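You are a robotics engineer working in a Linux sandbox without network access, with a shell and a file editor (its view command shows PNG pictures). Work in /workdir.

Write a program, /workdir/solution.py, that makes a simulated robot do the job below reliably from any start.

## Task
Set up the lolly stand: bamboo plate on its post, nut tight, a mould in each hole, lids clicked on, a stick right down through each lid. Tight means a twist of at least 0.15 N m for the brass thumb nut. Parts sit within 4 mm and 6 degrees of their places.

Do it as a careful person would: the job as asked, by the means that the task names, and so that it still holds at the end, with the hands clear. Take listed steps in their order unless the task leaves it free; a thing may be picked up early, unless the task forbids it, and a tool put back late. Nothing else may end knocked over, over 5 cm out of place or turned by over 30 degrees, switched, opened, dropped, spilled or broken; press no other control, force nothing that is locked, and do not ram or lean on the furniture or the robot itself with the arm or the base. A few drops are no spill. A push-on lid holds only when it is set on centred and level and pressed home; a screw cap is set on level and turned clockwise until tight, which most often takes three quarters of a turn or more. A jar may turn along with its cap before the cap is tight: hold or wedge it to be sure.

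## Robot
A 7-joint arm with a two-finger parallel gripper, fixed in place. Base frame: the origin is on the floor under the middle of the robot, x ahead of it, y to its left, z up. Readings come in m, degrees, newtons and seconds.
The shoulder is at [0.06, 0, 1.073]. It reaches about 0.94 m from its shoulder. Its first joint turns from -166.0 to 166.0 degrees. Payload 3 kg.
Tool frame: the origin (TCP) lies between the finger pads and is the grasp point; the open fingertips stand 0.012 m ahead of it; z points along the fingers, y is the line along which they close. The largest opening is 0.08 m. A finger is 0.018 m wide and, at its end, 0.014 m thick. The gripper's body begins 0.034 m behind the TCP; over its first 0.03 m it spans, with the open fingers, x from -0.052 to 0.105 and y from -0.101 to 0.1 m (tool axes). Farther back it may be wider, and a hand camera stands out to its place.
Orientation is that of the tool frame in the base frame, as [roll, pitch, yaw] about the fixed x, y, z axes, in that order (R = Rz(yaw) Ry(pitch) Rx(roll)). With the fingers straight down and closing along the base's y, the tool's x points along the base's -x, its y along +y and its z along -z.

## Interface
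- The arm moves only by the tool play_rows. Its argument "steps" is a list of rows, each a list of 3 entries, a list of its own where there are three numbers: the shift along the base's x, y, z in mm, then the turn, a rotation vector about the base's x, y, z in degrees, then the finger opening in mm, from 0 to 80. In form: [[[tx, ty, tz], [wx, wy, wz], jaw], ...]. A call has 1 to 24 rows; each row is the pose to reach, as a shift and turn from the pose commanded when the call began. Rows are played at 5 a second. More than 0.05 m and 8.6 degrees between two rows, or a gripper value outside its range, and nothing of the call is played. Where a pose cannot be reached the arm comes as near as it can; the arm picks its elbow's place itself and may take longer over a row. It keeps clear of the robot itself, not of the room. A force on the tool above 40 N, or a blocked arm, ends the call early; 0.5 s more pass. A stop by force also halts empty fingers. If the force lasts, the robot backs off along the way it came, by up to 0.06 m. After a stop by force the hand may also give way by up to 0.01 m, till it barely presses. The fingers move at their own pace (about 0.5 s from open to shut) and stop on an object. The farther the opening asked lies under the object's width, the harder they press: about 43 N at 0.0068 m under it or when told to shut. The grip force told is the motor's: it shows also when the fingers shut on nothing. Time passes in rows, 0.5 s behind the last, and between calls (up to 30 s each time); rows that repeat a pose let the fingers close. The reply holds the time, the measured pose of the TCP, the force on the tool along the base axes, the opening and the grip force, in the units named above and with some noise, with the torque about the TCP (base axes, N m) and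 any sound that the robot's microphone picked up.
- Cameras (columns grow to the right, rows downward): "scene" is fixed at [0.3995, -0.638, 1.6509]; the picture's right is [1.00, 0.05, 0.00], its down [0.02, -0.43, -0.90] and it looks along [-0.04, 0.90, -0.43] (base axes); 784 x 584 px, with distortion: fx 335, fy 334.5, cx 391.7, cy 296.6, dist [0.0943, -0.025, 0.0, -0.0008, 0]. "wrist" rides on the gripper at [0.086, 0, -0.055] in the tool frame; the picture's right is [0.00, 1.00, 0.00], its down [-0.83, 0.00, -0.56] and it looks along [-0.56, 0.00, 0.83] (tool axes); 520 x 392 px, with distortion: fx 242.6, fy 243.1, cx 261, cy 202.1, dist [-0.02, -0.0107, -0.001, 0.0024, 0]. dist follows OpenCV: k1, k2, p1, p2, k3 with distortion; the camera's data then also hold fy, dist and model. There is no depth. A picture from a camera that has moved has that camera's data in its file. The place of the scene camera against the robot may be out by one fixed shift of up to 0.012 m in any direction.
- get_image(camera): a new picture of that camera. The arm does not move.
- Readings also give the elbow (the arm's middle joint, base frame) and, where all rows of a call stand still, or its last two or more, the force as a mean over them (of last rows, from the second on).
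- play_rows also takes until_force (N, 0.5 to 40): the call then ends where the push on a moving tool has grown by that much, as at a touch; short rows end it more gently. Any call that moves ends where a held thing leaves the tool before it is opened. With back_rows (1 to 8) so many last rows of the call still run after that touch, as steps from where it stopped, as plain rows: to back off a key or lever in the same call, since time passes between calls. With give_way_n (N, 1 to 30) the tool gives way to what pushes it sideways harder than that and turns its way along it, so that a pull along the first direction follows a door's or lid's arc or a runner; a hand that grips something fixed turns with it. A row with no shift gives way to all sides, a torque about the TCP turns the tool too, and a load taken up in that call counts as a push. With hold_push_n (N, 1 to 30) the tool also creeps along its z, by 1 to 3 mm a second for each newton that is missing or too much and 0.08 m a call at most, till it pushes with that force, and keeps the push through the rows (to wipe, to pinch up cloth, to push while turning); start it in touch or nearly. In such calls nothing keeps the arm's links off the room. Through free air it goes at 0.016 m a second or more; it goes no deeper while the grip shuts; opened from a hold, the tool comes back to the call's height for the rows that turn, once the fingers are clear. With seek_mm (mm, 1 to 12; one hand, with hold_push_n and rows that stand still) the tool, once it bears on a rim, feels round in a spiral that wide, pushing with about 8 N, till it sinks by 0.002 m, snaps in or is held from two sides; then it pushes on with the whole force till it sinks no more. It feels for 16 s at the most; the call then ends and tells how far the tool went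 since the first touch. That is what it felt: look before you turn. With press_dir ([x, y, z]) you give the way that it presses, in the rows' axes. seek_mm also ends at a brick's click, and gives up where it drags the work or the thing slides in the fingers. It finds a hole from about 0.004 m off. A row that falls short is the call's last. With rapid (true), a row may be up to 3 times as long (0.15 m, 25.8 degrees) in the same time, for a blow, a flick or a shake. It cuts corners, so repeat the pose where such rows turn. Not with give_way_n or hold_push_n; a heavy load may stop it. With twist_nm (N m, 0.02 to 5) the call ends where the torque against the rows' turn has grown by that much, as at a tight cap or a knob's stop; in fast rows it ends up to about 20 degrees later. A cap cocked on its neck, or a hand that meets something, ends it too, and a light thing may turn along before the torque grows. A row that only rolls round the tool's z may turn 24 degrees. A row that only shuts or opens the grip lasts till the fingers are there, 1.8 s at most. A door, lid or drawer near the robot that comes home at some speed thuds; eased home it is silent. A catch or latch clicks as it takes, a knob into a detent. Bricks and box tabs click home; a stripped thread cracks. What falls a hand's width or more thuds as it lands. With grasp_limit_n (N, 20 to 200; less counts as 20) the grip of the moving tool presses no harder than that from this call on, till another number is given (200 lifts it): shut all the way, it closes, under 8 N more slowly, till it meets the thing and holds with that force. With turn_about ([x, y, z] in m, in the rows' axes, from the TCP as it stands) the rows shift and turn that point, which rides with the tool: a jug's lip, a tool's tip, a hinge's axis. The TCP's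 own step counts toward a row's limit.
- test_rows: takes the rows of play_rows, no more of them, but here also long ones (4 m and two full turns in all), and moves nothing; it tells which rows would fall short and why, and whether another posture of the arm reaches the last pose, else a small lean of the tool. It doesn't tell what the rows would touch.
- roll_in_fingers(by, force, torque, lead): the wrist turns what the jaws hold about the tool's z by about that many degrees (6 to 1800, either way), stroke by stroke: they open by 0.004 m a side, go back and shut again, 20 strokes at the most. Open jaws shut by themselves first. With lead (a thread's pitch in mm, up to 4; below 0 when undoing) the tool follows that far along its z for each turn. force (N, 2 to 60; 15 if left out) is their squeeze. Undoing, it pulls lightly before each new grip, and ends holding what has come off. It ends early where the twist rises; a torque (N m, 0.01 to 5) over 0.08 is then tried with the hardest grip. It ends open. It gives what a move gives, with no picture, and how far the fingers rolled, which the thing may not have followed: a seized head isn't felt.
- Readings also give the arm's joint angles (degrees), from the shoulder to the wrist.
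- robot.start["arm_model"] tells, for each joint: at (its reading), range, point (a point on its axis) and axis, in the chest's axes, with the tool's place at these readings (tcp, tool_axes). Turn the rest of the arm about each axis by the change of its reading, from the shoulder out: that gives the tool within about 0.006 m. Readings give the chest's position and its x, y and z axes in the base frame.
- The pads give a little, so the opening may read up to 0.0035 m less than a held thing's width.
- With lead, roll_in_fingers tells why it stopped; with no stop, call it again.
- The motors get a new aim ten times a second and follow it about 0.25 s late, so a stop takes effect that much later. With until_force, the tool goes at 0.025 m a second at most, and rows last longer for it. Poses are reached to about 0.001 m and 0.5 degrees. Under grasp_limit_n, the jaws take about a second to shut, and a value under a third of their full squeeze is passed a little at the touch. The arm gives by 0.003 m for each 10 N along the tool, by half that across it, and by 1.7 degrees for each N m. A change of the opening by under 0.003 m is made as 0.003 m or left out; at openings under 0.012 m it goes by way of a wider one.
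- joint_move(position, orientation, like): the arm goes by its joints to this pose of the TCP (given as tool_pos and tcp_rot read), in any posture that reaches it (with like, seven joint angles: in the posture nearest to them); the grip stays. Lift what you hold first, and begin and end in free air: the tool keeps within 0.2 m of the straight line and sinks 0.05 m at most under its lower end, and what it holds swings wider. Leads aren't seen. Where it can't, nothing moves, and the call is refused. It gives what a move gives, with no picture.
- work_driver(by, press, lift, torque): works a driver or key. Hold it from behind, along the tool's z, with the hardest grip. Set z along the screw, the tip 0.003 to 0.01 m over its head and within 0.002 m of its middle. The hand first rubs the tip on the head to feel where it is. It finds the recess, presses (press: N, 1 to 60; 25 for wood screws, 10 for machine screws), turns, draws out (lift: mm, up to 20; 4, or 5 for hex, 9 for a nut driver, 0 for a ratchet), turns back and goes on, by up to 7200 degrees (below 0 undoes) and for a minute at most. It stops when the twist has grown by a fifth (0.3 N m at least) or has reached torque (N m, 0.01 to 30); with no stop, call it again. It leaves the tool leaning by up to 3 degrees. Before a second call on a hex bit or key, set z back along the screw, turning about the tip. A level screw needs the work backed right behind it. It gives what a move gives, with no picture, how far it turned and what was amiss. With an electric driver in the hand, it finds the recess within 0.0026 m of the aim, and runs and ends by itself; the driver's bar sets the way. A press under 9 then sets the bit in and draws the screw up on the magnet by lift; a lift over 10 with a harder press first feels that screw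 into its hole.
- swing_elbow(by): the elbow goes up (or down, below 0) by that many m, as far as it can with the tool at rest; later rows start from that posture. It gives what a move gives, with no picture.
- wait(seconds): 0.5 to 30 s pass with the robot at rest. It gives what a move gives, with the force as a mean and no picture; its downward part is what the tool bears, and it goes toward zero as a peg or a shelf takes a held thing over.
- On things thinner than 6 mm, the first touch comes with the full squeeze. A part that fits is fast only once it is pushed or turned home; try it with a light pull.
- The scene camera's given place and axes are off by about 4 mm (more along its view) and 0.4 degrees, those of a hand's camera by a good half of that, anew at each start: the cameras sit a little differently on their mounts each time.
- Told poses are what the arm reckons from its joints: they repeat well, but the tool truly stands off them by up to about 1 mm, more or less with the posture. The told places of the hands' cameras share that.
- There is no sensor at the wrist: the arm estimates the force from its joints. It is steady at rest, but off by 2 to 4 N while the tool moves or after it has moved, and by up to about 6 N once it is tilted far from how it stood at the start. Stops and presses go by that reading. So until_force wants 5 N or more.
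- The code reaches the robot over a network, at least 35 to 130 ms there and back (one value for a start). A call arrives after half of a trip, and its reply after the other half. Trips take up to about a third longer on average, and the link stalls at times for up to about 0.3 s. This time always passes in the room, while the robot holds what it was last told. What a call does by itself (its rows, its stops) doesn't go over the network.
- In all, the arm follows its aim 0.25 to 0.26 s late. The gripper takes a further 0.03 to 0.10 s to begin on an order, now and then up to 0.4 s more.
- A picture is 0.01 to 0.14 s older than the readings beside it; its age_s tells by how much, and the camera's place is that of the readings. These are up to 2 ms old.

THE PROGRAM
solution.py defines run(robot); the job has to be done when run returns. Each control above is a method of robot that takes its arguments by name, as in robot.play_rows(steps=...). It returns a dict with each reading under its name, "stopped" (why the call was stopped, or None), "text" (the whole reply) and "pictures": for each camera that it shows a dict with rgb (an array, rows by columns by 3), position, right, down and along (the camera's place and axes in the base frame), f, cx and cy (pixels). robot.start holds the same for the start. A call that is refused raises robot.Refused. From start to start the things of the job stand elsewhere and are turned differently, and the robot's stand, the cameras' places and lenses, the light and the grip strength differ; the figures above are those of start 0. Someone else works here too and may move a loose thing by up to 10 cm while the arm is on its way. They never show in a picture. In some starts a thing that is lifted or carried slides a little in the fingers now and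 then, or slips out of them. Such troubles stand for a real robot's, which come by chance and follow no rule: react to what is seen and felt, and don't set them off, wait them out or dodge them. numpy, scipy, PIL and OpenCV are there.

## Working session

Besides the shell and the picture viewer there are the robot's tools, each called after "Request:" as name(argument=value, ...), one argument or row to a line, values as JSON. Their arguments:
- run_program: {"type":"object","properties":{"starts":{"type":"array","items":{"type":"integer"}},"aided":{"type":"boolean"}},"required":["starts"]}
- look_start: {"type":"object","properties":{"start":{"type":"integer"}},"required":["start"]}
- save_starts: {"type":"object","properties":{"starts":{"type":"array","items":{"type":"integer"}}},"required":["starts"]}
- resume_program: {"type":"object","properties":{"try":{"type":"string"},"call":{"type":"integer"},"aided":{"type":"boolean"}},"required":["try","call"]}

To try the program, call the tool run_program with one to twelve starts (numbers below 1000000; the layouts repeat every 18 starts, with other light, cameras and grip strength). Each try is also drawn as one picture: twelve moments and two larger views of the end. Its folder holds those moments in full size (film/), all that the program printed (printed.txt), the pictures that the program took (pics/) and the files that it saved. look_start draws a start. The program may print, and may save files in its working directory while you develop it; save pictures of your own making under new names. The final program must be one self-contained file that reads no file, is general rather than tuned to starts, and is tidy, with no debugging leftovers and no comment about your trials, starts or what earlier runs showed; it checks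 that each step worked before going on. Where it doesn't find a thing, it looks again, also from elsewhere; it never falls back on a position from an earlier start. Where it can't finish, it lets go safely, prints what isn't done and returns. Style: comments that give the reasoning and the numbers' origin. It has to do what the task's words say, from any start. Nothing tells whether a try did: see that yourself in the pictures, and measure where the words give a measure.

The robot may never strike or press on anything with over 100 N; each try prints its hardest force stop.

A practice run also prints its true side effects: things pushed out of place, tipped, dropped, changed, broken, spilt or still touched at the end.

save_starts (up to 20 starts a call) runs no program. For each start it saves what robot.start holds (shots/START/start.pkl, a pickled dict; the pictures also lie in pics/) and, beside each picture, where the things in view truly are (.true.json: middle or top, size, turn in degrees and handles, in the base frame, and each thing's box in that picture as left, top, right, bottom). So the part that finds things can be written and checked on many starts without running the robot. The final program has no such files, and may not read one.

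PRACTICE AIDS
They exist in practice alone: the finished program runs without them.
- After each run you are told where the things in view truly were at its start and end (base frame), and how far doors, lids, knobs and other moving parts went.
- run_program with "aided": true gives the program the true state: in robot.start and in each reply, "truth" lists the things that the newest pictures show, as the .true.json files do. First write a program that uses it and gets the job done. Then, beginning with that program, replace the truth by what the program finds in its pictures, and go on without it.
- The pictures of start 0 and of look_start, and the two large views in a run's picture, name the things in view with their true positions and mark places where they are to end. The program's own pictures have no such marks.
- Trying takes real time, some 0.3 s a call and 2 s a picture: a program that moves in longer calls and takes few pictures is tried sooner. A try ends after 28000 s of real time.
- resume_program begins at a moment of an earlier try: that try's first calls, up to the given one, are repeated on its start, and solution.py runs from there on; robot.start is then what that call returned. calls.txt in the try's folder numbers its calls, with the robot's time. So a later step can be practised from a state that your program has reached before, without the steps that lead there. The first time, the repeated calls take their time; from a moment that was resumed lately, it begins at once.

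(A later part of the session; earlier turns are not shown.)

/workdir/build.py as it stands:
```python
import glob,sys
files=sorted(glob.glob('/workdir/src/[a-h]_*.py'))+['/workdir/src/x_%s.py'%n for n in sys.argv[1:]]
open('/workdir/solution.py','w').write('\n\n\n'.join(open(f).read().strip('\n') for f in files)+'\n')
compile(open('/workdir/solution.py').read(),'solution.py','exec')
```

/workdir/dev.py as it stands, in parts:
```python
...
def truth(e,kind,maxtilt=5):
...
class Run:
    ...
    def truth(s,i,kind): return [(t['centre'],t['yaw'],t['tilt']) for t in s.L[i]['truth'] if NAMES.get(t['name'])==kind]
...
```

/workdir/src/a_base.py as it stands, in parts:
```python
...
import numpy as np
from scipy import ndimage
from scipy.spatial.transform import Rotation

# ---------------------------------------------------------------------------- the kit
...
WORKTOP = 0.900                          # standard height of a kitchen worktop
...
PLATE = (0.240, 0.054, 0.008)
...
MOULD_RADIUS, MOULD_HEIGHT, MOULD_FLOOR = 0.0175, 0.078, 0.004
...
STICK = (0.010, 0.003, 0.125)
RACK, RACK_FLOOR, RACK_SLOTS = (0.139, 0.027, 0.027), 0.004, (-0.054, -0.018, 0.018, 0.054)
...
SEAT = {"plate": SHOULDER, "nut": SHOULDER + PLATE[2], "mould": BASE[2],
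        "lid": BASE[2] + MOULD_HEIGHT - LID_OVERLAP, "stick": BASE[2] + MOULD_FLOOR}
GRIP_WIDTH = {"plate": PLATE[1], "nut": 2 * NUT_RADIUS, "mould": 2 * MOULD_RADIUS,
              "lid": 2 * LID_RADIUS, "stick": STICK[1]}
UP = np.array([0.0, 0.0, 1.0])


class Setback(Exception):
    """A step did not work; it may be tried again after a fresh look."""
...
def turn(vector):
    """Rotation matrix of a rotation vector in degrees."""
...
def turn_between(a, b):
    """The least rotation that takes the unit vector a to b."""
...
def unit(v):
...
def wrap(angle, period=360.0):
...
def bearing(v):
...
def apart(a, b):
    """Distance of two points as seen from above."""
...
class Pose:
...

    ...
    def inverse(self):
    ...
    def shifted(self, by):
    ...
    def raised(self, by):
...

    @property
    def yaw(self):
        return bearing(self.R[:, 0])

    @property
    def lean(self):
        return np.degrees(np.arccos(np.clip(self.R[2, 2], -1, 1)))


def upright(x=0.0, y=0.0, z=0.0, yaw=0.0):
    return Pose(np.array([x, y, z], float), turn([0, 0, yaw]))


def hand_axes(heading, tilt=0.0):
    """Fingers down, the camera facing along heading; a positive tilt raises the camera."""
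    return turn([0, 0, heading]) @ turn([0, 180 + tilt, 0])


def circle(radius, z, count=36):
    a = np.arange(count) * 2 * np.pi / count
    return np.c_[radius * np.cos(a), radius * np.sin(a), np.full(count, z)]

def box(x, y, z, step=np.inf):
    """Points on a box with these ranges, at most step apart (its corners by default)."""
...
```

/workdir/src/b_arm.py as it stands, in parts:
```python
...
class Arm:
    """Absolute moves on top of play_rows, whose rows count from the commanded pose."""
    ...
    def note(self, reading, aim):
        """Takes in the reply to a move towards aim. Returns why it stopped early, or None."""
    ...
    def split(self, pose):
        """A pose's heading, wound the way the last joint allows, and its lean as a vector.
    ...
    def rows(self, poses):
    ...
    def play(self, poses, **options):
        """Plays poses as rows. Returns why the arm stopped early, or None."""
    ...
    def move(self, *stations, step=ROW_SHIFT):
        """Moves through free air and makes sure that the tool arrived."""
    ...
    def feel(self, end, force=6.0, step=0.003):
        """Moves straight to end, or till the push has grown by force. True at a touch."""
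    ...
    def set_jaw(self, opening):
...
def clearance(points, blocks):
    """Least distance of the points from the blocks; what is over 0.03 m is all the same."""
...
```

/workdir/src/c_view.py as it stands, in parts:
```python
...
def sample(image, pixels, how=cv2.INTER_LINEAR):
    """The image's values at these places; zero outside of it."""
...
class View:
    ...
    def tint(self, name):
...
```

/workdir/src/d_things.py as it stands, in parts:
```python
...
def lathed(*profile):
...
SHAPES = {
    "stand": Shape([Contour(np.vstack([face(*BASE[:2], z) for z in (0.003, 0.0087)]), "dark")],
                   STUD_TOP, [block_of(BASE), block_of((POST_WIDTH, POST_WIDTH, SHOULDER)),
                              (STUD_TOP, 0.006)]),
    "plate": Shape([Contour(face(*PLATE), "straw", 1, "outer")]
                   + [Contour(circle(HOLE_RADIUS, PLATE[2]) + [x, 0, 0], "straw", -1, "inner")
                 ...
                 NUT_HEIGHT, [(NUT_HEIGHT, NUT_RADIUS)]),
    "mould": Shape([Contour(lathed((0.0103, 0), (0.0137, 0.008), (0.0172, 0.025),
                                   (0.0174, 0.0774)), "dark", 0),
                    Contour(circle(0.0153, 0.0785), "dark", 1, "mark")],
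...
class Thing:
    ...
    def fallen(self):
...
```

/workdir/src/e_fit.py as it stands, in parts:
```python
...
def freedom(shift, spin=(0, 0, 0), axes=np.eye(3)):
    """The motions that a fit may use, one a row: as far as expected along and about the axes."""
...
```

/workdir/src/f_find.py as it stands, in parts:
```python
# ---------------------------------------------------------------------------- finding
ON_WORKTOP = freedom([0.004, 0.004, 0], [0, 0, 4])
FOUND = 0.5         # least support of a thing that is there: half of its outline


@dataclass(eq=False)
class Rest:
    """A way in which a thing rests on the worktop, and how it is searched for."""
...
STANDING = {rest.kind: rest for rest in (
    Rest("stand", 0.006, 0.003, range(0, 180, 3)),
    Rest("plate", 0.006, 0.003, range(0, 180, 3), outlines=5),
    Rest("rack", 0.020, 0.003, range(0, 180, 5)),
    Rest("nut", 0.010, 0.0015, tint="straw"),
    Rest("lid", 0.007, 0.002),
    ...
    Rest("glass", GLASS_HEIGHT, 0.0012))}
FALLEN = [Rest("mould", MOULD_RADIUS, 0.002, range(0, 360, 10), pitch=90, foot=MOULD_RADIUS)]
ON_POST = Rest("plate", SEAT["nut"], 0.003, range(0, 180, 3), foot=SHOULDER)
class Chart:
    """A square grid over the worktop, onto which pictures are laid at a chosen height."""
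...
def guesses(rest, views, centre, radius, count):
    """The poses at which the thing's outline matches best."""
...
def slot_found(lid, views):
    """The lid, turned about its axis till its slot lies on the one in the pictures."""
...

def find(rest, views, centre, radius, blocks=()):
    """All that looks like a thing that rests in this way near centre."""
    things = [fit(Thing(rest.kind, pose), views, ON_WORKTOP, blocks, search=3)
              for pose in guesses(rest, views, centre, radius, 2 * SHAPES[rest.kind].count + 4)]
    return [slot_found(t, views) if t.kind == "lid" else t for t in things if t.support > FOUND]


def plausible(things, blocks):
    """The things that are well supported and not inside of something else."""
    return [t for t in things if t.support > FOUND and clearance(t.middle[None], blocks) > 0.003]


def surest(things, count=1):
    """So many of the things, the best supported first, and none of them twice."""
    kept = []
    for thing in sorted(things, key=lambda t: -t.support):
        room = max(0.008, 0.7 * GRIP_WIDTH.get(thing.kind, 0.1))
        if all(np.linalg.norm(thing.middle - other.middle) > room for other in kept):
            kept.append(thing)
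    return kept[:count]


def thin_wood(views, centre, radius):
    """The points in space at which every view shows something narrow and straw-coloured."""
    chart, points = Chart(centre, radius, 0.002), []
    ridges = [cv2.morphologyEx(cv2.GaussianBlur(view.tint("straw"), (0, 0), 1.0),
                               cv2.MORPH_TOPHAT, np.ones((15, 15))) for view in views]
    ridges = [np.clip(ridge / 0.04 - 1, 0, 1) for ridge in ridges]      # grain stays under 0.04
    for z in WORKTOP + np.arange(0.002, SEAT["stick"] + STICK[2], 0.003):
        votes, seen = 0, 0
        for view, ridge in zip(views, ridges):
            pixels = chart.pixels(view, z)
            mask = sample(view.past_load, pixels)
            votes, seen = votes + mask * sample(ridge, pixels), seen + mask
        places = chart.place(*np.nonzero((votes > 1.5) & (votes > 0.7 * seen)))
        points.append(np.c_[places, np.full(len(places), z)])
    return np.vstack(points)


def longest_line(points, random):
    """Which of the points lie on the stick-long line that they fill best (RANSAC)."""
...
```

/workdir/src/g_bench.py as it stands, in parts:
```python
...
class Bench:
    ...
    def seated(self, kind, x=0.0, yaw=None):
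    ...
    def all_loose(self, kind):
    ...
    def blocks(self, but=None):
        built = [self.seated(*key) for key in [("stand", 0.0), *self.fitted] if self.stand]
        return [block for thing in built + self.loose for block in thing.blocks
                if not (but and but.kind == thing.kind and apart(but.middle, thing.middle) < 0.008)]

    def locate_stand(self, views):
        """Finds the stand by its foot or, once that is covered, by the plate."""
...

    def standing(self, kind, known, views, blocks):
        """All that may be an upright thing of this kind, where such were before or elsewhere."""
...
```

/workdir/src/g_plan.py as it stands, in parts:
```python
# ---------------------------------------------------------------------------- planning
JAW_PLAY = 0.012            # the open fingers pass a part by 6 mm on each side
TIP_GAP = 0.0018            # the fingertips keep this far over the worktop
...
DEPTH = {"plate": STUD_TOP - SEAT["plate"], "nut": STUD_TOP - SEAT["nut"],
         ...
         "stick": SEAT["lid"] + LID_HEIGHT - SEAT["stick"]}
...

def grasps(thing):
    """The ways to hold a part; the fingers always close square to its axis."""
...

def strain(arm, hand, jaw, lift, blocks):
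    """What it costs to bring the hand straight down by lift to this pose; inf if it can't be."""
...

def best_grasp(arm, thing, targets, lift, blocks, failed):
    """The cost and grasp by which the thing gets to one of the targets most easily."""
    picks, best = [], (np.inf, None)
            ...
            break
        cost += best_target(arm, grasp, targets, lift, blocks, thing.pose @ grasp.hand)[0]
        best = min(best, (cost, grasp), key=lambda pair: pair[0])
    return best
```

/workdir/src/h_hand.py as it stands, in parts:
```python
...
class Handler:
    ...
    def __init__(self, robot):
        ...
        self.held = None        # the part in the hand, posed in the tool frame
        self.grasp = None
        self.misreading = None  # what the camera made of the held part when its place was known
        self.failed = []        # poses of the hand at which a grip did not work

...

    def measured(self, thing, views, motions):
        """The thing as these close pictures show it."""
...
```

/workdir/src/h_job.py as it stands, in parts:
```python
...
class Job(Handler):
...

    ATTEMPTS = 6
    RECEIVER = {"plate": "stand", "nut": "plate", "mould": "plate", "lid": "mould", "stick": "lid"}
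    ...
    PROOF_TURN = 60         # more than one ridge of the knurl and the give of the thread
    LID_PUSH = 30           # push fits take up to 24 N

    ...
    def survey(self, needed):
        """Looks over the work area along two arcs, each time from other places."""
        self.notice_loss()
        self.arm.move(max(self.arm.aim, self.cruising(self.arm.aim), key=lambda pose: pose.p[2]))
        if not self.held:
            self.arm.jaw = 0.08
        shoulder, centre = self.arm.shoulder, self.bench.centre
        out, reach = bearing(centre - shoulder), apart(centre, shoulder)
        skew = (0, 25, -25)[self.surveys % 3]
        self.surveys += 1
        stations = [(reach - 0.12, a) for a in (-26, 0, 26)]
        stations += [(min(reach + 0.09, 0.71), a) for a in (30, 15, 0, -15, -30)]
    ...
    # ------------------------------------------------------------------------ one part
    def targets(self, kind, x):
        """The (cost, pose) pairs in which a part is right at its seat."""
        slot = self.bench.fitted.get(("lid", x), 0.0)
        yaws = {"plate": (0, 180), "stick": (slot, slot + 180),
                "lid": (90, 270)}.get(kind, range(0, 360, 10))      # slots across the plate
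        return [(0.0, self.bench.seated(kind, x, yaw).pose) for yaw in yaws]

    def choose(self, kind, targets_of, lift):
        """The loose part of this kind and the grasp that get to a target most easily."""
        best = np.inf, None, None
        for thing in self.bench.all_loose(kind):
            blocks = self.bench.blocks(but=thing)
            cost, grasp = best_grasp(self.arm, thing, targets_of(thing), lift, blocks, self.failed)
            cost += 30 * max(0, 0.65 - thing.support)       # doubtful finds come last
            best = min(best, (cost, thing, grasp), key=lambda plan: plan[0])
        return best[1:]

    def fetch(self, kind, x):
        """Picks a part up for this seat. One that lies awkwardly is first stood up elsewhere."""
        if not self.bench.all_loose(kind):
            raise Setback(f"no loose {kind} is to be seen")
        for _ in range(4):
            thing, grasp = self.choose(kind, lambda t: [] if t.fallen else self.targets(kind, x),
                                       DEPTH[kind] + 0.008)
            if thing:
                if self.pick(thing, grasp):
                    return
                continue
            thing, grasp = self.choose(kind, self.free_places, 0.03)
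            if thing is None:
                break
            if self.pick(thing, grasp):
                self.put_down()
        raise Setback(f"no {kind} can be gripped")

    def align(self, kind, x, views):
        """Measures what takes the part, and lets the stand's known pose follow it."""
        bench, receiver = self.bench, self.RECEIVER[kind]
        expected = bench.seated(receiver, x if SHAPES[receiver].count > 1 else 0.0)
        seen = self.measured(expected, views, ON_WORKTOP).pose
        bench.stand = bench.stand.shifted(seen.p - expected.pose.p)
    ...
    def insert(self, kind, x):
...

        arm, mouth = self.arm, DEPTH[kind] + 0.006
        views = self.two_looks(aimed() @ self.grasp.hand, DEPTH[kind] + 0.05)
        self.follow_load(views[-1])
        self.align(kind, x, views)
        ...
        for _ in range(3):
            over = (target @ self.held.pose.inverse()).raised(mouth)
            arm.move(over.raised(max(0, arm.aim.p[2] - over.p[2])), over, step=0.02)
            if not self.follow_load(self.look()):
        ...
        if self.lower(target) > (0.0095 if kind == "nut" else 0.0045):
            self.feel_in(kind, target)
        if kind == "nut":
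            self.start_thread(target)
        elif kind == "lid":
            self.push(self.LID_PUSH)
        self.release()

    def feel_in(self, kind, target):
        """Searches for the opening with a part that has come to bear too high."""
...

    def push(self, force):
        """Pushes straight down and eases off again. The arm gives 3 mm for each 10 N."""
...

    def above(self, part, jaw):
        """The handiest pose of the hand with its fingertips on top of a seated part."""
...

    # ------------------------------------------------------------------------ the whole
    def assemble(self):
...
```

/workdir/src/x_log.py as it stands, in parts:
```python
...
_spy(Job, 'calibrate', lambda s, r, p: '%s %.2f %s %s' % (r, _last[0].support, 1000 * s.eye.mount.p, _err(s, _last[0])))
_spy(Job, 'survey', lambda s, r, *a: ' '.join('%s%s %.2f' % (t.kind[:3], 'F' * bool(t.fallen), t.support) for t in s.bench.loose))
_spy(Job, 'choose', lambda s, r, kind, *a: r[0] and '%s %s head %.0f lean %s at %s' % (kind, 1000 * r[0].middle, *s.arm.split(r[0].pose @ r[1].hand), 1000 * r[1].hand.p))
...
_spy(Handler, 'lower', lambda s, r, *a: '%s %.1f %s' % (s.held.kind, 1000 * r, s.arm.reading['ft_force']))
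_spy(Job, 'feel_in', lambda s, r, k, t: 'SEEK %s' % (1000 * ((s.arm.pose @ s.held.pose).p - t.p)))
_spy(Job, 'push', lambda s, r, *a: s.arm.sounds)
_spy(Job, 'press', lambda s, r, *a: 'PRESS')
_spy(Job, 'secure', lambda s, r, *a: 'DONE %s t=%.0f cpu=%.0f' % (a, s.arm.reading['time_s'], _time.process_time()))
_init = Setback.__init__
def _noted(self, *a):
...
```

View /workdir/v/m.png

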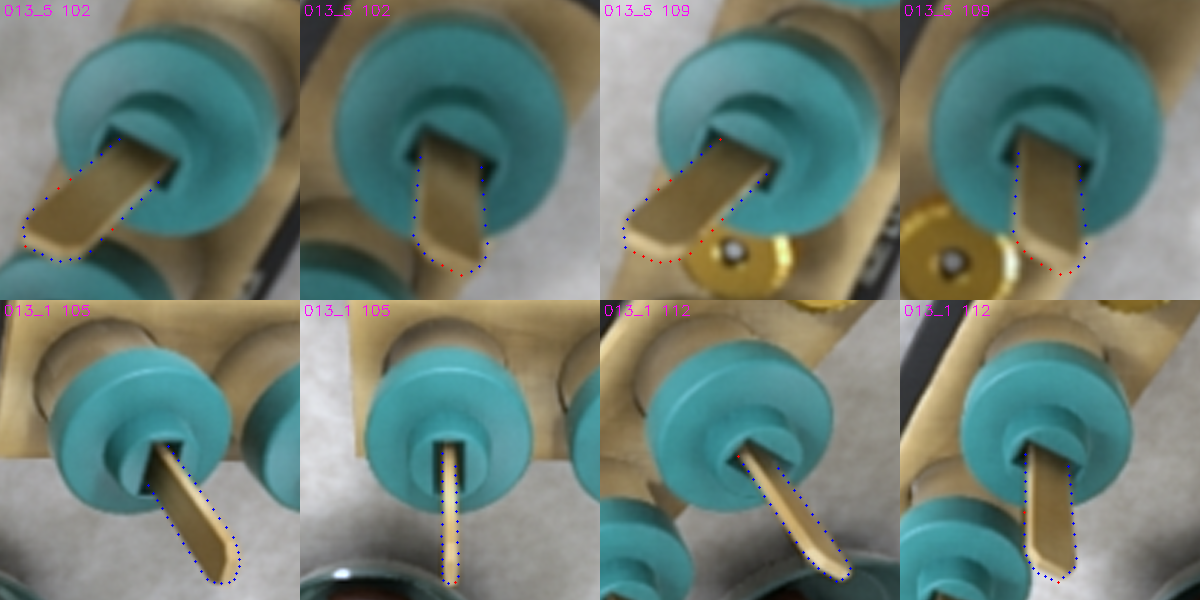

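```bash
cd /workdir && cp -r src src_013 && python - <<'E'
import re
def sub(f,a,b):
    s=open(f).read(); assert s.count(a)==1,(f,a,s.count(a)); open(f,'w').write(s.replace(a,b))
sub('src/a_base.py','from scipy import ndimage\n','from scipy import ndimage\nfrom scipy.spatial import cKDTree\n')
sub('src/a_base.py','UP = np.array([0.0, 0.0, 1.0])\n','ROUND = ("nut", "mould", "lid")\nUP = np.array([0.0, 0.0, 1.0])\n')
sub('src/d_things.py','''lathed((0.0103, 0), (0.0137, 0.008), (0.0172, 0.025),
                                   (0.0174, 0.0774)), "dark", 0),''','''lathed((0.0138, 0), (0.0172, 0.027), (0.0174, 0.0774)), "dark", 0),''')
sub('src/d_things.py','''    @property
    def blocks(self):
''','''    @property
    def elevation(self):
        return self.pose(self.shape.points)[:, 2].min() - WORKTOP

    @property
    def astray(self):
        """Whether it is anything but upright on the worktop or in the rack."""
        return self.fallen or self.elevation > RACK_FLOOR + 0.001

    @property
    def reversed(self):
        """The thing in the same place, but end for end."""
        return replace(self, pose=self.pose @ Pose(self.shape.height * UP, turn([0, 180, 0])))

    def is_same(self, other):
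        return (other is not None and other.kind == self.kind
                and np.linalg.norm(other.middle - self.middle) < 0.008)

    @property
    def blocks(self):
''')
s=open('src/f_find.py').read()
head=s[:s.index('def find(rest')]
head=head.replace('''ON_WORKTOP = freedom([0.004, 0.004, 0], [0, 0, 4])
''','''ON_WORKTOP = freedom([0.004, 0.004, 0], [0, 0, 4])
IN_RACK = freedom([0.003, 0.003, 0], [1, 1, 0])         # a slot keeps a stick's height and yaw
ANYHOW = freedom([0.004, 0.004, 0.004], [8, 8, 8])
''').replace('''FALLEN = [Rest("mould", MOULD_RADIUS, 0.002, range(0, 360, 10), pitch=90, foot=MOULD_RADIUS)]''','''ON_ITS_SIDE = Rest("mould", MOULD_RADIUS, 0.002, range(0, 360, 10), pitch=90, foot=MOULD_RADIUS)''')
tail='''def find(rest, views, centre, radius, blocks=()):
    """All that looks like a thing that stands in this way near centre."""
    search = 10 if rest.kind == "rack" else 3       # from one side its walls widen its outline
    things = [fit(Thing(rest.kind, pose), views, ON_WORKTOP, blocks, search)
              for pose in guesses(rest, views, centre, radius, 2 * SHAPES[rest.kind].count + 4)]
    return [slot_found(t, views) if t.kind == "lid" else t for t in things if t.support > FOUND]


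def plausible(things, blocks):
    """The things that are well supported and not inside of something else."""
    return [t for t in things if t.support > FOUND and t.elevation > -0.004
            and clearance(t.middle[None], blocks) > 0]


def surest(things, count=1):
    """So many of the things, the best supported first, and none of them twice."""
    kept = []
    for thing in sorted(things, key=lambda t: -t.support):
        room = max(0.008, 0.7 * GRIP_WIDTH.get(thing.kind, 0.1))
        if all(np.linalg.norm(thing.middle - other.middle) > room for other in kept):
            kept.append(thing)
    return kept[:count]


# ---------------------------------------------------------------------------- dropped parts
def squared(thing, within):
    """The thing with its y axis level (a stick: x or y), and at a right angle if it nearly is."""
    axis, lean = thing.pose.R[:, 2], thing.pose.lean
    lean -= wrap(lean, 90) if abs(wrap(lean, 90)) < within else 0
    axes = turn([0, 0, bearing(axis)]) @ turn([0, lean, 0])
    roll = bearing(axes.T @ thing.pose.R[:, 0])
    if lean % 180:
        roll = roll - wrap(roll, 90) if thing.kind == "stick" else 0
    axes = axes @ turn([0, 0, roll])
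    return replace(thing, pose=Pose(thing.middle - axes[:, 2] * thing.shape.height / 2, axes))


def grounded(thing):
    return replace(thing, pose=thing.pose.raised(-thing.elevation))


def fit_stray(starts, views, blocks, search):
    """The best fit in any attitude; if it all but rests on the worktop, it is taken to do so."""
    thing = surest([fit(start, views, ANYHOW, blocks, search) for start in starts])[0]
    thing = squared(fit(thing, views, ANYHOW, blocks, search=2), 0)
    resting = grounded(squared(thing, 45))
    sag = (thing.pose.p - resting.pose.p)[2], (thing.reversed.pose.p - resting.reversed.pose.p)[2]
    if np.abs(sag).max() < 0.005:
        resting = fit(resting, views, ON_WORKTOP, blocks, search=2)
        if resting.support > thing.support - 0.1:
            return resting
    return thing


def marked_points(views, marks, centre, radius, blocks):
    """The free points in space that are marked in nearly all the views that see them."""
    chart, points = Chart(centre, radius, 0.002), []
    for z in WORKTOP + np.arange(0.002, SEAT["stick"] + STICK[2], 0.003):
        votes, seen = 0, 0
        for view, mark in zip(views, marks):
            pixels = chart.pixels(view, z)
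            mask = sample(view.past_load, pixels)
            votes, seen = votes + mask * sample(np.clip(mark, 0, 1), pixels), seen + mask
        places = chart.place(*np.nonzero((votes > 1.5) & (votes > 0.7 * seen)))
        points.append(np.c_[places, np.full(len(places), z)])
    points = np.vstack(points)
    for block in blocks:
        points = points[block.distance(points) > 0.001]
    return points


def stray_discs(kind, views, centre, radius, blocks):
    """Lids or nuts anywhere: clumps of their colour, tried with the axis in 26 directions."""
    shape, found = SHAPES[kind], []
    marks = [view.tint(shape.contours[0].tint) / 0.06 - 1 for view in views]    # wood: under 0.06
    points = marked_points(views, marks, centre, radius, blocks)
    attitudes = [turn([0, 0, bearing(v)]) @ turn([0, np.degrees(np.arccos(v[2])), 0])
                 for v in unit(box((-1, 1), (-1, 1), (-1, 1), 1.1))]
    while len(points) > 30 and len(found) < 3:
        seeds = points[::1 + len(points) // 2000]
        crowds = cKDTree(points).query_ball_point(seeds, GRIP_WIDTH[kind] / 2, return_length=True)
        distance = np.linalg.norm(points - seeds[crowds.argmax()], axis=1)
        middle = points[distance < 0.7 * GRIP_WIDTH[kind]].mean(0)
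        found.append(fit_stray([Thing(kind, Pose(middle - axes[:, 2] * shape.height / 2, axes))
                                for axes in attitudes], views, blocks, search=8))
        points = points[distance > 1.2 * GRIP_WIDTH[kind]]
    return found


def stray_moulds(views, centre, radius, blocks):
    """Moulds that lie on the worktop or lean on something low."""
    moulds = [Thing("mould", pose) for pose in guesses(ON_ITS_SIDE, views, centre, radius, 12)]
    return [fit_stray([mould, mould.reversed], views, blocks, search=5) for mould in moulds]


def longest_line(points, random):
    """Which of the points lie on the stick-long line that they fill best (RANSAC)."""
    best, filled = np.zeros(len(points), bool), 0
    for start in points[random.integers(len(points), size=300)]:
        offsets = points - start
        distance = np.linalg.norm(offsets, axis=1)
        partners = np.flatnonzero((distance > 0.04) & (distance < STICK[2]))
        if len(partners):
            partner = random.choice(partners)
            along = offsets @ unit(offsets[partner])
            near = ((distance ** 2 - along ** 2 < 0.004 ** 2)
                    & (np.abs(along - distance[partner] / 2) < STICK[2]))
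            fill = np.minimum(np.unique(along[near] // 0.005, return_counts=True)[1], 8).sum()
            if fill > filled:
                best, filled = near, fill
    return best


def stray_sticks(views, centre, radius, blocks):
    """Sticks that lie or lean: lines of narrow straw colour, of which either end may be hidden."""
    marks = [cv2.morphologyEx(cv2.GaussianBlur(view.tint("straw"), (0, 0), 1.0), cv2.MORPH_TOPHAT,
                              np.ones((15, 15))) / 0.04 - 1 for view in views]  # grain: under 0.04
    points = marked_points(views, marks, centre, radius, blocks)
    random, found = np.random.default_rng(0), []
    for _ in range(8):
        line = points[longest_line(points, random)] if len(points) else points
        if len(line) < 20:
            break
        middle = line.mean(0)
        axis = np.linalg.svd(line - middle, full_matrices=False)[2][0]
        along, axes = (line - middle) @ axis, turn_between(UP, axis)
        found.append(fit_stray(
            [Thing("stick", Pose(middle + axis * foot, axes @ turn([0, 0, roll])))
             for foot in (along.min(), along.max() - STICK[2]) for roll in range(0, 180, 30)],
            views, blocks, search=4))
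        points = points[np.linalg.norm(np.cross(points - middle, axis), axis=1) > 0.009]
    return [stick for stick in found if stick.fallen]
'''
open('src/f_find.py','w').write(head+tail)

s=open('src/g_bench.py').read()
s=s.replace('''        return [block for thing in built + self.loose for block in thing.blocks
                if not (but and but.kind == thing.kind and apart(but.middle, thing.middle) < 0.008)]
''','''        return [b for thing in built + self.loose if not thing.is_same(but) for b in thing.blocks]

    def forget(self, thing):
        self.loose = [other for other in self.loose if not other.is_same(thing)]
''')
s=s[:s.index('    def standing(')]+'''    def standing(self, kind, known, views):
        """All that may be an upright thing of this kind, where such were before or elsewhere."""
        blocks = self.blocks()
        if kind == "stick":     # hard to see from straight above, so little support is demanded
            slots = [Thing(kind, rack.pose @ upright(x, 0, RACK_FLOOR, 90))
                     for rack in self.all_loose("rack") for x in RACK_SLOTS]
            return [fit(slot, views, IN_RACK, blocks, search=4) for slot in slots]
        things = [fit(t, views, ON_WORKTOP, blocks, search=3) for t in known if not t.astray]
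        return plausible(things + find(STANDING[kind], views, self.centre, self.RADIUS, blocks),
                         blocks)

    def strays(self, kind, known, views, blocks):
        """All that may be a part of this kind which has fallen."""
        area = views, self.centre, self.RADIUS, blocks
        things = [fit_stray([t], views, blocks, search=4) for t in known if t.astray]
        if kind in ("nut", "lid"):
            things += stray_discs(kind, *area)
        elif kind == "stick":
            things += stray_sticks(*area)
        elif kind == "mould":
            things += stray_moulds(*area)
            things += [fit_stray([self.seated(kind, x)], views, blocks, search=3)
                       for x in HOLES if (kind, x) not in self.fitted]
        return plausible(things, blocks)

    def update(self, views, held, needed):
        """Finds everything anew; parts of the needed kind also where they have fallen."""
        before, self.loose = self.loose, []
        stand_found = self.locate_stand(views)
        used = [kind for kind, _ in self.fitted] + ([held.kind] if held else [])
        for kind in ("plate", "rack", "lid", "nut", "mould", "stick", "glass"):
            wanted = SHAPES[kind].count - used.count(kind)
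            if not wanted:
                continue
            known = [thing for thing in before if thing.kind == kind]
            things = surest(self.standing(kind, known, views), wanted)
            sure = [thing for thing in things if thing.support > SURE]
            if kind == needed and len(sure) < wanted:
                blocks = self.blocks() + [block for thing in sure for block in thing.blocks]
                things = surest(things + self.strays(kind, known, views, blocks), wanted + 1)
            self.loose += things
        if not stand_found:
            raise Setback("the stand is not to be seen")
'''
open('src/g_bench.py','w').write(s)
sub('src/f_find.py','''half of its outline
''','''half of its outline
SURE = 0.65         # look-alikes stay under this
''')

s=open('src/g_plan.py').read()
s=s.replace('JAW_PLAY = 0.012            # the open fingers pass a part by 6 mm on each side','JAW_PLAY = 0.010            # the open fingers pass a part by 5 mm on each side')
a=s.index('def grasps('); b=s.index('def strain(')
s=s[:a]+'''def grip_places(thing):
    """Where on a part the fingers may close, each place with its cost."""
    if thing.kind == "plate":
        return [(abs(x) / 0.03, (x, 0, PLATE[2])) for x in np.linspace(-0.06, 0.06, 9)]
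    if thing.kind in ("nut", "lid"):
        return [(0.0, (0, 0, 0.0105))]      # on the rim
    ends = (0.010, 0.025, 0.040) if thing.fallen else (0.0085,)
    return [(end / 0.01, (0, 0, thing.shape.height - end)) for end in ends]


def grasps(thing):
    """The ways to hold a part; the fingers always close level and square to its axis."""
    width, headings = GRIP_WIDTH[thing.kind], (0, 180)
    if thing.kind in ROUND and abs(wrap(thing.pose.lean, 180)) <= 6:
        headings = range(0, 360, 20 if thing.fallen else 10)
    elif thing.kind == "stick" and abs(thing.pose.R[2, 1]) > 0.1:       # it lies on its flat
        width, headings = STICK[0], (90, 270)
    # A fallen part has to be turned far. Held near the fingertips it leaves the hand more room.
    tilts, back = (range(-180, 180, 5), 0.005) if thing.fallen else (range(-20, 41, 10), 0)
    for (cost, place), heading, tilt in product(grip_places(thing), headings, tilts):
        hand = thing.pose @ Pose(np.array(place), hand_axes(heading, tilt)) @ upright(z=-back)
        slant = 180 - hand.lean
        if slant < 62:
            # A slanting finger holds a low part by one corner only, so there slant costs more.
            cost += slant / (15 if thing.shape.height > 0.05 else 6)
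            yield Grasp(thing.pose.inverse() @ over_worktop(hand, width + JAW_PLAY), width, cost)


def resting_poses(thing, grasp, places):
    """The (cost, pose) pairs for putting down a part that was gripped as it lay.

    The hand can turn by little over 90 degrees close to the worktop, so a part that is upside
    down is first set on its side. It settles by itself from up to a third of its tipping angle.
    """
    goal = 90 if thing.pose.lean > 115 else 0
    slack = {"nut": 13, "lid": 3 if goal else 18}.get(thing.kind, 5)
    pairs = []
    for tilt in range(-40, 81, 5):
        turned = Thing(thing.kind, Pose(np.zeros(3), hand_axes(0, tilt) @ grasp.hand.R.T))
        miss = abs(turned.pose.lean - goal)
        if miss <= slack:
            pose = grounded(turned).pose.shifted(-turned.middle * [1, 1, 0])
            pairs += [(cost + miss / 2, upright(*place[:2], 0, heading) @ pose)
                      for cost, place in places for heading in range(0, 360, 20)]
    return pairs


'''+s[b:]
s=s.replace('def best_grasp(arm, thing, targets, lift, blocks, failed):','def best_grasp(arm, thing, targets_of, lift, blocks, failed):').replace('''        cost += best_target(arm, grasp, targets, lift, blocks, thing.pose @ grasp.hand)[0]
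''','''        cost += best_target(arm, grasp, targets_of(thing, grasp), lift, blocks,
                            thing.pose @ grasp.hand)[0]
''').replace('gets to one of the targets most','gets to one of its targets most')
open('src/g_plan.py','w').write(s)
E
grep -n "loosely\|fit_stick\|find_sticks\|FALLEN" src/*.py
```

```text
src/h_hand.py:117:        seen = self.measured(thing, views, loosely(thing))
```

```bash
cd /workdir && python - <<'E'
def sub(f,a,b):
    s=open(f).read(); assert s.count(a)==1,(f,a,s.count(a)); open(f,'w').write(s.replace(a,b))
sub('src/g_plan.py','lean > 115','lean > 105')
f='src/h_hand.py'
s=open(f).read()
s=s.replace('''        self.grasp = None
''','''        self.grasp = None
        self.origin = None      # the pose from which the held part was taken
''')
s=s[:s.index('    def measured(')]+'''    def measured(self, thing, views, motions=None, enough=FOUND):
        """The thing as these close pictures show it; without motions, however it may lie."""
        blocks = self.bench.blocks(but=thing)
        if motions is None:
            starts = [thing, thing.reversed] if thing.kind in ROUND else [thing]
            seen, motions = fit_stray(starts, views, blocks, search=14), ON_WORKTOP
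        else:
            seen = fit(thing, views, motions, blocks, search=14)
        if thing.kind == "lid" and not seen.fallen:
            seen = fit(slot_found(seen, views), views, motions, blocks, search=2)
        if seen.support < enough:
            raise Setback(f"the {thing.kind} is not where it should be")
        return seen

    def sighted(self, view):
        """The held part as this picture shows it. It can slide, but only along the pads."""
        thing, axes = replace(self.held, pose=view.hand @ self.held.pose), view.hand.R
        motions = freedom([0.003, 0.001, 0.003], [0.5 * (thing.kind == "plate")] * 3, axes)
        if thing.kind in ("mould", "stick"):        # seen nearly end on along the tool's x
            motions = motions[1:]
        if thing.kind == "stick":
            swings = [np.cross(thing.pose.R[:, 2], axes[:, 1])]
            if self.grasp.width == STICK[0]:        # held by its edges it swivels rather than slides
                motions, swings = motions[:1], swings + [3 * axes[:, 1]]
            lever = thing.middle - view.hand(0.012 * UP)
            motions = np.vstack([motions, np.c_[np.cross(np.radians(swings), lever), swings]])
        seen = fit(thing, [view], motions, search=14, in_hand=True)
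        return view.hand.inverse() @ seen.pose if seen.support > FOUND else None

    def follow_load(self, view):
        """Takes note of a slide in the fingers. True if there was one."""
        seen, before = self.sighted(view), self.held.pose
        if seen is None or self.misreading is None:
            return False
        seen, rough = seen.shifted(-self.misreading), self.held.kind in ROUND
        slid = np.linalg.norm(seen.p - before.p) > 3 * (0.0012 if rough else 0.0004)  # the scatter
        if slid or not rough:
            self.held = replace(self.held, pose=seen)
            self.grasp = replace(self.grasp, hand=seen.inverse())
        return slid

    # ------------------------------------------------------------------------ gripping
    def pick(self, thing, grasp):
        """Measures a loose part from close by and grips it. False if the plan no longer suits."""
        arm, bench = self.arm, self.bench
        arm.jaw = grasp.width + JAW_PLAY
        planned = thing.pose @ grasp.hand
        self.failed.append(planned)
        views = self.two_looks(planned, self.HOVER)
        usual = IN_RACK if thing.kind == "stick" else ON_WORKTOP
        seen = self.measured(thing, views, None if thing.astray else usual)
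        bench.forget(thing)
        bench.loose.append(seen)
        hand = over_worktop(seen.pose @ grasp.hand, arm.jaw)
        if np.abs(self.outline(hand) - self.outline(planned)).max() > 0.012:
            self.failed.pop()
            return False
        self.close_on(seen, hand, grasp.width)
        self.failed.pop()
        bench.forget(seen)
        if thing.kind != "stick" and not seen.astray:
            bench.vacated.append(seen.middle)
        self.held, self.origin = Thing(thing.kind, arm.aim.inverse() @ seen.pose), seen.pose
        self.grasp = replace(grasp, hand=self.held.pose.inverse())
        self.misreading = np.zeros(3)
        if thing.kind in ROUND:         # round edges mislead from so near
            sight = self.sighted(self.look())
            self.misreading = sight and sight.p - self.held.pose.p
        if thing.kind == "stick" and not seen.fallen:
            arm.move(arm.aim.shifted(RACK[2] * seen.pose.R[:, 2]))
        return True

    def close_on(self, thing, hand, width):
        """Comes straight down to the grip by feel, and shuts the fingers."""
        arm = self.arm
        arm.move(hand.raised(arm.aim.p[2] - hand.p[2]))
        # A lying stick is so flat that the fingertips have to touch the worktop.
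        extra = TIP_GAP + 0.003 if thing.middle[2] < WORKTOP + STICK[1] else 0
        touched = arm.feel(hand.raised(-extra), force=8, step=0.005)
        if touched and arm.pose.p[2] > hand.p[2] + 0.003:
            raise Setback(f"the hand met something on its way to the {thing.kind}")
        arm.set_jaw(0)
        if not self.holds(width):
            arm.set_jaw(width + JAW_PLAY)
            raise Setback(f"the fingers missed the {thing.kind}")

    def lower(self, target):
        """Lowers the held part by feel. Returns how far over the target it came to bear."""
        end = target @ self.grasp.hand
        self.arm.feel(end.raised(-0.007), step=0.004)
        if self.notice_loss():
            raise Setback("the part has slipped out of the fingers")
        return self.arm.pose.p[2] - end.p[2]

    def release(self):
        self.held = None
        self.arm.set_jaw(self.grasp.width + JAW_PLAY)
        self.arm.move(self.arm.aim.raised(0.03), step=0.015)

    def free_poses(self, thing, grasp):
        """Ways to put a round part down where another has stood, with a cost for neighbours."""
        if thing.kind not in ROUND:
            return []
        blocks = self.bench.blocks(but=thing)
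        rooms = [(min(block.distance(np.r_[p[:2], WORKTOP][None])[0] for block in blocks), p)
                 for p in self.bench.vacated]
        places = [(0.1 / room, p) for room, p in sorted(rooms, key=lambda pair: -pair[0])[:4]
                  if room > 0.035]
        return resting_poses(thing, grasp, places)

    def put_down(self):
        """Sets the held part on a free place of the worktop, or else back where it was."""
        kind, last_resort = self.held.kind, (100.0, self.origin)
        poses = self.free_poses(Thing(kind, self.origin), self.grasp) + [last_resort]
        target = best_target(self.arm, self.grasp, poses, 0.03, self.bench.blocks(),
                             self.arm.aim)[1] or self.origin
        self.travel((target @ self.grasp.hand).raised(0.03))
        self.lower(target)
        part = Thing(kind, target, 1.0)
        self.bench.loose.append(part if target is self.origin else grounded(squared(part, 45)))
        self.release()
'''
open(f,'w').write(s)

f='src/h_job.py'
s=open(f).read()
a=s.index('    def targets('); b=s.index('    def align(')
s=s[:a]+'''    def targets(self, kind, x):
        """The (cost, pose) pairs in which a part may be let go at its seat."""
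        if kind == "stick":     # it slides down by itself from where a slanting hand must stop
            slot = self.bench.fitted["lid", x]
            return [(short / 0.015, self.bench.seated(kind, x, yaw).pose.raised(short))
                    for short in np.linspace(0, 0.06, 5) for yaw in (slot, slot + 180)]
        # With the slots across the plate, the hand will have room between the sticks.
        return [(abs(wrap(yaw - 90, 180)) / 3 if kind == "lid" else 0.0,
                 self.bench.seated(kind, x, yaw).pose)
                for yaw in range(0, 360, 180 if kind == "plate" else 10)]

    def choose(self, kind, targets_of, lift):
        """The loose part of this kind and the grasp that get to a target most easily."""
        things = self.bench.all_loose(kind)
        things += [thing.reversed for thing in things if kind == "stick" and thing.fallen]
        best = np.inf, None, None
        for thing in things:
            blocks = self.bench.blocks(but=thing)
            cost, grasp = best_grasp(self.arm, thing, targets_of, lift, blocks, self.failed)
            # Fallen parts come first, since they may be in the way; doubtful finds come last.
            cost += -20 * thing.astray + 100 * max(0, SURE - thing.support)
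            cost += 10 * sum(apart(hand.p, thing.middle) < 0.01 + thing.fallen * thing.shape.height
                             for hand in self.failed)
            best = min(best, (cost, thing, grasp), key=lambda plan: plan[0])
        return best[1:]

    def fetch(self, kind, x):
        """Picks a part up for this seat. One that lies awkwardly is first stood up elsewhere."""
        def ready(thing):
            return not (thing.fallen and kind in ROUND)

        def goals(thing, grasp):
            return self.targets(kind, x) if ready(thing) else self.free_poses(thing, grasp)

        for _ in range(8):
            thing, grasp = self.choose(kind, goals, DEPTH[kind] + 0.008)
            direct = thing is not None and ready(thing)
            if thing is None:
                thing, grasp = self.choose(kind, self.free_poses, 0.03)
            if thing is None:
                break
            if self.pick(thing, grasp):
                if direct:
                    return
                self.put_down()
        raise Setback(f"no loose {kind} can be seen and gripped")

'''+s[b:]
s=s.replace('''        arm, mouth = self.arm, DEPTH[kind] + 0.006
        views = self.two_looks(aimed() @ self.grasp.hand, DEPTH[kind] + 0.05)
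''','''        def lifted(pose):
            return pose.raised(self.bench.seated(kind, x).pose.p[2] + mouth - pose.p[2])

        arm, mouth = self.arm, DEPTH[kind] + 0.006
        views = self.two_looks(lifted(aimed()) @ self.grasp.hand, 0.045)
''').replace('''            over = (target @ self.held.pose.inverse()).raised(mouth)
''','''            over = lifted(target) @ self.grasp.hand
''').replace('''            self.feel_in(kind, target)
''','''            self.feel_in(kind, target, lifted(target))
''').replace('''            self.push(self.LID_PUSH)
        self.release()''','''            self.push(self.LID_PUSH)
        self.release()
        if target.p[2] > self.bench.seated(kind, x).pose.p[2] + 0.001:
            self.press(Thing(kind, target))''')
a=s.index('    def feel_in('); b=s.index('    def push(')
s=s[:a]+'''    def feel_in(self, kind, target, lifted):
        """Searches for the opening with a part that has come to bear too high."""
        arm = self.arm
        if kind != "stick":
            arm.play([arm.aim] * 3, hold_push_n=8, seek_mm=4, press_dir=[0, 0, -1])
            arm.aim = arm.pose
            return
        # Rubbing would swivel a stick in the fingers, so it taps round the slot instead.
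        for offset in ([0.003, 0], [-0.003, 0], [0, 0.003], [0, -0.003], [0.006, 0], [-0.006, 0],
                       [0, 0.006], [0, -0.006], None):
            if (arm.pose @ self.held.pose).p[2] < lifted.p[2] - 0.02:
                return
            if offset:
                arm.move(arm.aim.raised(0.006), lifted @ upright(*offset, 0.002) @ self.grasp.hand)
                self.lower(target @ upright(*offset))
        raise Setback("the stick does not find the slot")

'''+s[b:]
s=s.replace("LID_PUSH = 30           # push fits take up to 24 N","LID_PUSH = 25           # push fits take up to 24 N")
a=s.index('    def above('); b=s.index('    # ------------------------------------------------------------------------ the whole')
s=s[:a]+'''    def above(self, part, gap):
        """The handiest pose with the fingertips this far over a seated part.

        Looking across the plate, the camera sees the part against the plain worktop.
        """
        top, blocks = part.pose(UP * (part.shape.height + 0.012 + gap)), self.bench.blocks(but=part)
        now = self.arm.split(self.arm.aim)[0]
        poses = [(tilt / 10 + abs(wrap(heading - now)) / 180
                  + abs(wrap(heading - self.bench.stand.yaw - 90, 180)) / 20,
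                  Pose(top, hand_axes(heading, tilt)))
                 for tilt in (0, 15, 30) for heading in self.bench.stand.yaw + np.arange(0, 360, 30)]
        return min(poses, key=lambda pair: pair[0] + strain(
            self.arm, pair[1], self.arm.jaw, 0.02, blocks))[1]

    def inspect(self, kind, x):
        """The part on its seat as seen from two sides, and whether it is home."""
        part = Thing(kind, self.targets(kind, x)[0][1])
        self.arm.jaw = 0.08
        views = self.two_looks(self.above(part, 0.025), 0.01)
        if kind == "nut":
            self.align(kind, x, views)      # tightening may have turned the stand
            part = self.bench.seated(kind)
        # Less of its outline stands out here; an empty seat shows no more than a quarter.
        seen = self.measured(part, views, freedom([0.002, 0.002, 0.004], [2, 2, 4]), enough=0.4)
        # The task allows 4 mm and 6 degrees; a quarter of that is left for the measuring.
        return seen, np.linalg.norm(seen.middle - part.middle) < 0.003 and seen.pose.lean < 4.5

    def press(self, part):
        """Presses a part home with the fingertips: shut on a lid or stick, else astride."""
        self.arm.jaw = 0.0 if part.kind in ("lid", "stick") else 0.02
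        hand = self.above(part, 0)
        proud = part.pose.p[2] - self.bench.seated(part.kind).pose.p[2]
        self.travel(hand.raised(0.015))
        if self.arm.feel(hand.raised(-proud - 0.007)) and part.kind == "lid":
            self.push(self.LID_PUSH + 5)
        self.arm.move(hand.raised(0.015))

    def secure(self, kind, x):
        """Makes sure that the part on this seat is home and fast. False if it has to come off."""
        seen, home = self.inspect(kind, x)
        self.bench.forget(seen)
        if kind == "nut":
            if seen.fallen:
                return False
            self.tighten(seen)
            seen, home = self.inspect(kind, x)
            if not home:        # it is on the thread, so it must not be pulled at
                raise Setback("the nut is not home")
        elif not home or (kind == "lid" and "snap" not in self.arm.sounds):
            self.press(seen)
            seen, home = self.inspect(kind, x)
        if home:
            self.bench.fitted[kind, x] = (seen.pose.yaw - self.bench.stand.yaw) * (kind != "plate")
        return home

    def sits(self, kind, x):
        """Whether a part is on this seat already: one that slipped may have fallen into place."""
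        with suppress(Setback):
            return bool(self.inspect(kind, x))
        return False

    def mount(self, kind, x):
        askew = False
        for attempt in range(self.ATTEMPTS):
            try:
                if attempt or self.bench.stand is None:
                    self.survey(kind)
                if self.held or askew or not (attempt and self.sits(kind, x)):
                    askew = False
                    if not self.held:
                        self.fetch(kind, x)
                    self.insert(kind, x)
                if self.secure(kind, x):
                    return
                askew = True
                raise Setback("it does not go home")
            except (Setback, self.robot.Refused) as setback:
                print(f"Setback with a {kind}: {setback}")
        raise Setback(f"a {kind} could not be fitted")

'''+s[b:]
s=s.replace('''        self.notice_loss()
        if self.held:
            self.put_down()
        self.rise(0.25)
''','''        self.notice_loss()
        if self.held:
            with suppress(Setback, self.robot.Refused):
                self.put_down()
        if self.held and not self.notice_loss():        # else on whatever is right below
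            self.arm.feel(self.arm.aim.raised(WORKTOP - self.arm.aim.p[2]), step=0.005)
            self.release()
        self.rise(0.25)
''').replace('ATTEMPTS = 6','ATTEMPTS = 8')
open(f,'w').write(s)

s=open('src/x_log.py').read()
s=s.replace("lambda s, r, k, t: 'SEEK","lambda s, r, k, t, *a: 'SEEK").replace("'DONE %s t=%.0f cpu=%.0f' % (a,","'DONE %s %s t=%.0f cpu=%.0f' % (r, a,")
s=s.replace("'F' * bool(t.fallen)","('F%.0f@%.0f' % (t.pose.lean, 1000 * t.elevation)) * bool(t.astray)")
s=s.replace("_init = Setback","_spy(Handler, 'put_down', lambda s, r: 'PUT lean %.0f hand %s' % (s.bench.loose[-1].pose.lean, s.arm.split(s.arm.aim)[1]))\n_spy(Handler, 'close_on', lambda s, r, t, h, w: 'dz %.1f open %.1f' % (1000 * (s.arm.pose.p - h.p)[2], 1000 * s.arm.opening))\n_init = Setback")
open('src/x_log.py','w').write(s)
open('src/x_drop.py','w').write('''# practice: lets go of each part once, at a random moment of its way to the seat
_rng = np.random.default_rng(int(_time.time()))
_KINDS = DROP_KINDS
_state = dict(job=None, left=None, done=set())
_insert = Job.insert
def _ins(s, kind, x):
    _state['job'] = s
    if kind in _KINDS and (kind, x) not in _state['done']:
        _state['done'].add((kind, x)); _state['left'] = int(_rng.integers(1, 22))
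    try: return _insert(s, kind, x)
    finally: _state['left'] = None
Job.insert = _ins
_play = Arm.play
def _pl(a, poses, **o):
    n = _state['left']
    if n is None or o: 
        _state['left'] = None
        return _play(a, poses, **o)
    if n >= len(poses):
        _state['left'] = n - len(poses); return _play(a, poses)
    _state['left'] = None
    part = (poses + poses[-1:] * 2)[:min(n + 2, 23)]; rows = a.rows(part)
    for r in rows[n:]: r[2] = 1000 * _state['job'].grasp.width + 6
    a.note(a.robot.play_rows(steps=rows), part[-1]); _play(a, [a.aim] * 3)
    print('   ! DROP', _state['job'].held.kind, 'row', n, 'of', len(poses))
    return 'the held thing left the tool'
Arm.play = _pl
_secure = Job.secure
def _sec(s, kind, x):
    if kind != 'nut': return _secure(s, kind, x)
    seen, _ = s.inspect(kind, x); s.bench.forget(seen); s.bench.fitted[kind, x] = 0.0
    return True
Job.secure = _sec
def _asm(s):
    s.find_work()
    for kind, x in s.steps:
        if kind in ('lid', 'stick') and (s.RECEIVER[kind], x) not in s.bench.fitted: continue
        try: s.mount(kind, x)
        except Setback: s.withdraw()
Job.assemble = _asm; Job.ATTEMPTS = 4
'''.replace('DROP_KINDS',"('nut', 'mould', 'lid', 'stick')"))
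E
python build.py log drop && grep -n "held.pose.inverse" src/h_*.py
cat > t18.py <<'E'
from dev import *
import time
cv2.setNumThreads(1)
for d in sys.argv[1:]:
    R=Run(d); S=[i for i,e in enumerate(R.L) if e['tag'].endswith('survey')]
    for j in range(0,len(S),8):
        I=S[j:j+8]
        if len(I)<8: continue
        V=[R.view(i) for i in I]; b=R.bench(I[0]); 
        need=[k for k in ('plate','nut','mould','lid','stick') if sum(a==k for a,_ in b.fitted)<SHAPES[k].count][0]
        t=time.time()
        try: b.update(V,V[-1].held,need)
        except Setback as e: print(e)
        o=[]
        for th in b.loose:
            if th.kind=='glass': continue
            T=[x for i in I for x in R.truth(i,th.kind)]
            x=min(T,key=lambda x:np.linalg.norm(x[0]-th.middle)) if T else None
            e=1000*np.linalg.norm(x[0]-th.middle) if x else 0
            if th.astray or e>3.5 or th.support<.7: o.append('%s%s %.2f e%.0f%s'%(th.kind[:3],'F%.0f@%.0f'%(th.pose.lean,1000*th.elevation) if th.astray else '',th.support,e,' t%.0f'%x[2] if x and x[2] else ''))
        print(d,I[0],need,'%.0fs'%(time.time()-t),''.join(t.kind[0] for t in b.loose),'|'.join(o))
E
export OMP_NUM_THREADS=1; python t18.py 013_2 013_3 013_5 013_1 > o0.txt 2>&1 & python t18.py 013_15 013_17 013_10 013_6 > o1.txt 2>&1; wait; cat o0.txt o1.txt
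```

```text
src/h_hand.py:144:        self.grasp = replace(grasp, hand=self.held.pose.inverse())
013_2 6 plate 10s prllllnmmmmssssgg plaF0@8 0.97 e1|sti 0.66 e1 t1|sti 0.63 e1 t1
013_2 102 stick 17s rssssgg stiF179@4 0.68 e1 t1
013_2 119 stick 18s rsssggg sti 0.68 e1 t1|sti 0.68 e1 t1|stiF178@5 0.65 e1 t1
013_3 6 plate 10s prllllnmmmmssssgggg plaF0@8 0.99 e0
013_3 47 mould 11s rllllmmmmssssgggg mouF90@0 0.81 e1 t90|mouF87@4 0.68 e410
013_3 60 mould 11s rllllmmmmssssgggg mouF90@0 0.69 e1 t90|mouF90@0 0.61 e128|sti 0.69 e1 t1|sti 0.67 e1 t1|sti 0.66 e1 t1
013_3 88 mould 12s rllllmmssssgggg mouF90@0 0.81 e1 t90|mouF87@9 0.52 e321 t90
013_3 98 mould 12s rllllmmssssgggg mouF90@0 0.85 e1 t90|mouF88@4 0.71 e412
013_3 110 mould 12s rllllmmssssgggg mouF90@0 0.80 e1 t90|mouF90@0 0.52 e341|sti 0.66 e1 t1|sti 0.65 e1 t1|sti 0.62 e1 t1
013_3 125 mould 13s rllllmmssssgggg mouF90@0 0.58 e0|mouF89@9 0.53 e0
013_3 137 mould 12s rllllmssssgggg mouF87@4 0.67 e0
013_5 6 plate 11s prllllnmmmmssssgggg plaF0@8 0.99 e2|mou 0.65 e3
013_5 111 stick 20s rsssggg sti 0.01 e38 t1
013_5 123 stick 22s rsssggg sti 0.00 e38 t1
013_5 135 stick 21s rsssggg sti 0.00 e41 t1
013_5 147 stick 19s rsssgg sti 0.01 e79 t1
013_5 159 stick 19s rsssggg sti 0.67 e2 t5|sti 0.00 e74 t5
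013_1 6 plate 10s prllllnmmmmssssgggg plaF0@8 0.98 e1|sti 0.65 e1 t1|sti 0.55 e1 t1
013_15 6 plate 11s prllllnmmmmssssggg plaF0@8 0.98 e1|sti 0.68 e1 t1|sti 0.65 e1 t1
013_15 54 mould 7s rllllmmmssssgggg mou 0.65 e262|sti 0.66 e1 t1
013_15 74 mould 13s rllllmmmssssggg mouF90@0 0.88 e1 t90|mouF90@0 0.62 e269|sti 0.69 e1 t1|sti 0.63 e1 t1|sti 0.50 e1 t1|sti 0.48 e1 t1
013_15 114 lid 21s rlllssssgg lidF180@0 0.97 e1 t180|sti 0.66 e1 t1|sti 0.64 e1 t1
013_15 141 lid 19s rlssssgggg lidF180@0 0.96 e1 t180|sti 0.69 e1 t1|sti 0.66 e1 t1
013_15 151 lid 20s rlssssgg lidF180@0 0.96 e1 t180|sti 0.68 e1 t1|sti 0.63 e1 t1|sti 0.49 e1 t1|sti 0.44 e1 t1
013_15 161 lid 22s rlssssgg lidF180@0 0.97 e1 t180|sti 0.68 e1 t1|sti 0.67 e1 t1
013_15 171 lid 22s rlssssgggg lidF180@0 0.96 e1 t180|sti 0.69 e1 t1|sti 0.65 e1 t1
013_15 181 lid 22s rlssssggg lidF180@0 0.96 e1 t180|sti 0.66 e1 t1|sti 0.63 e1 t1|sti 0.49 e1 t1|sti 0.47 e1 t1
013_17 9 plate 11s prllllnmmmmssssgggg plaF0@8 0.98 e1
013_17 105 stick 5s rssssgggg 
013_10 9 plate 11s prllllnmmmmssssgggg plaF0@8 0.99 e0|mou 0.56 e1
013_10 100 lid 7s rlssssgggg sti 0.69 e1 t1
013_6 6 plate 12s prllllnmmmmssssgggg plaF0@8 0.98 e1
```

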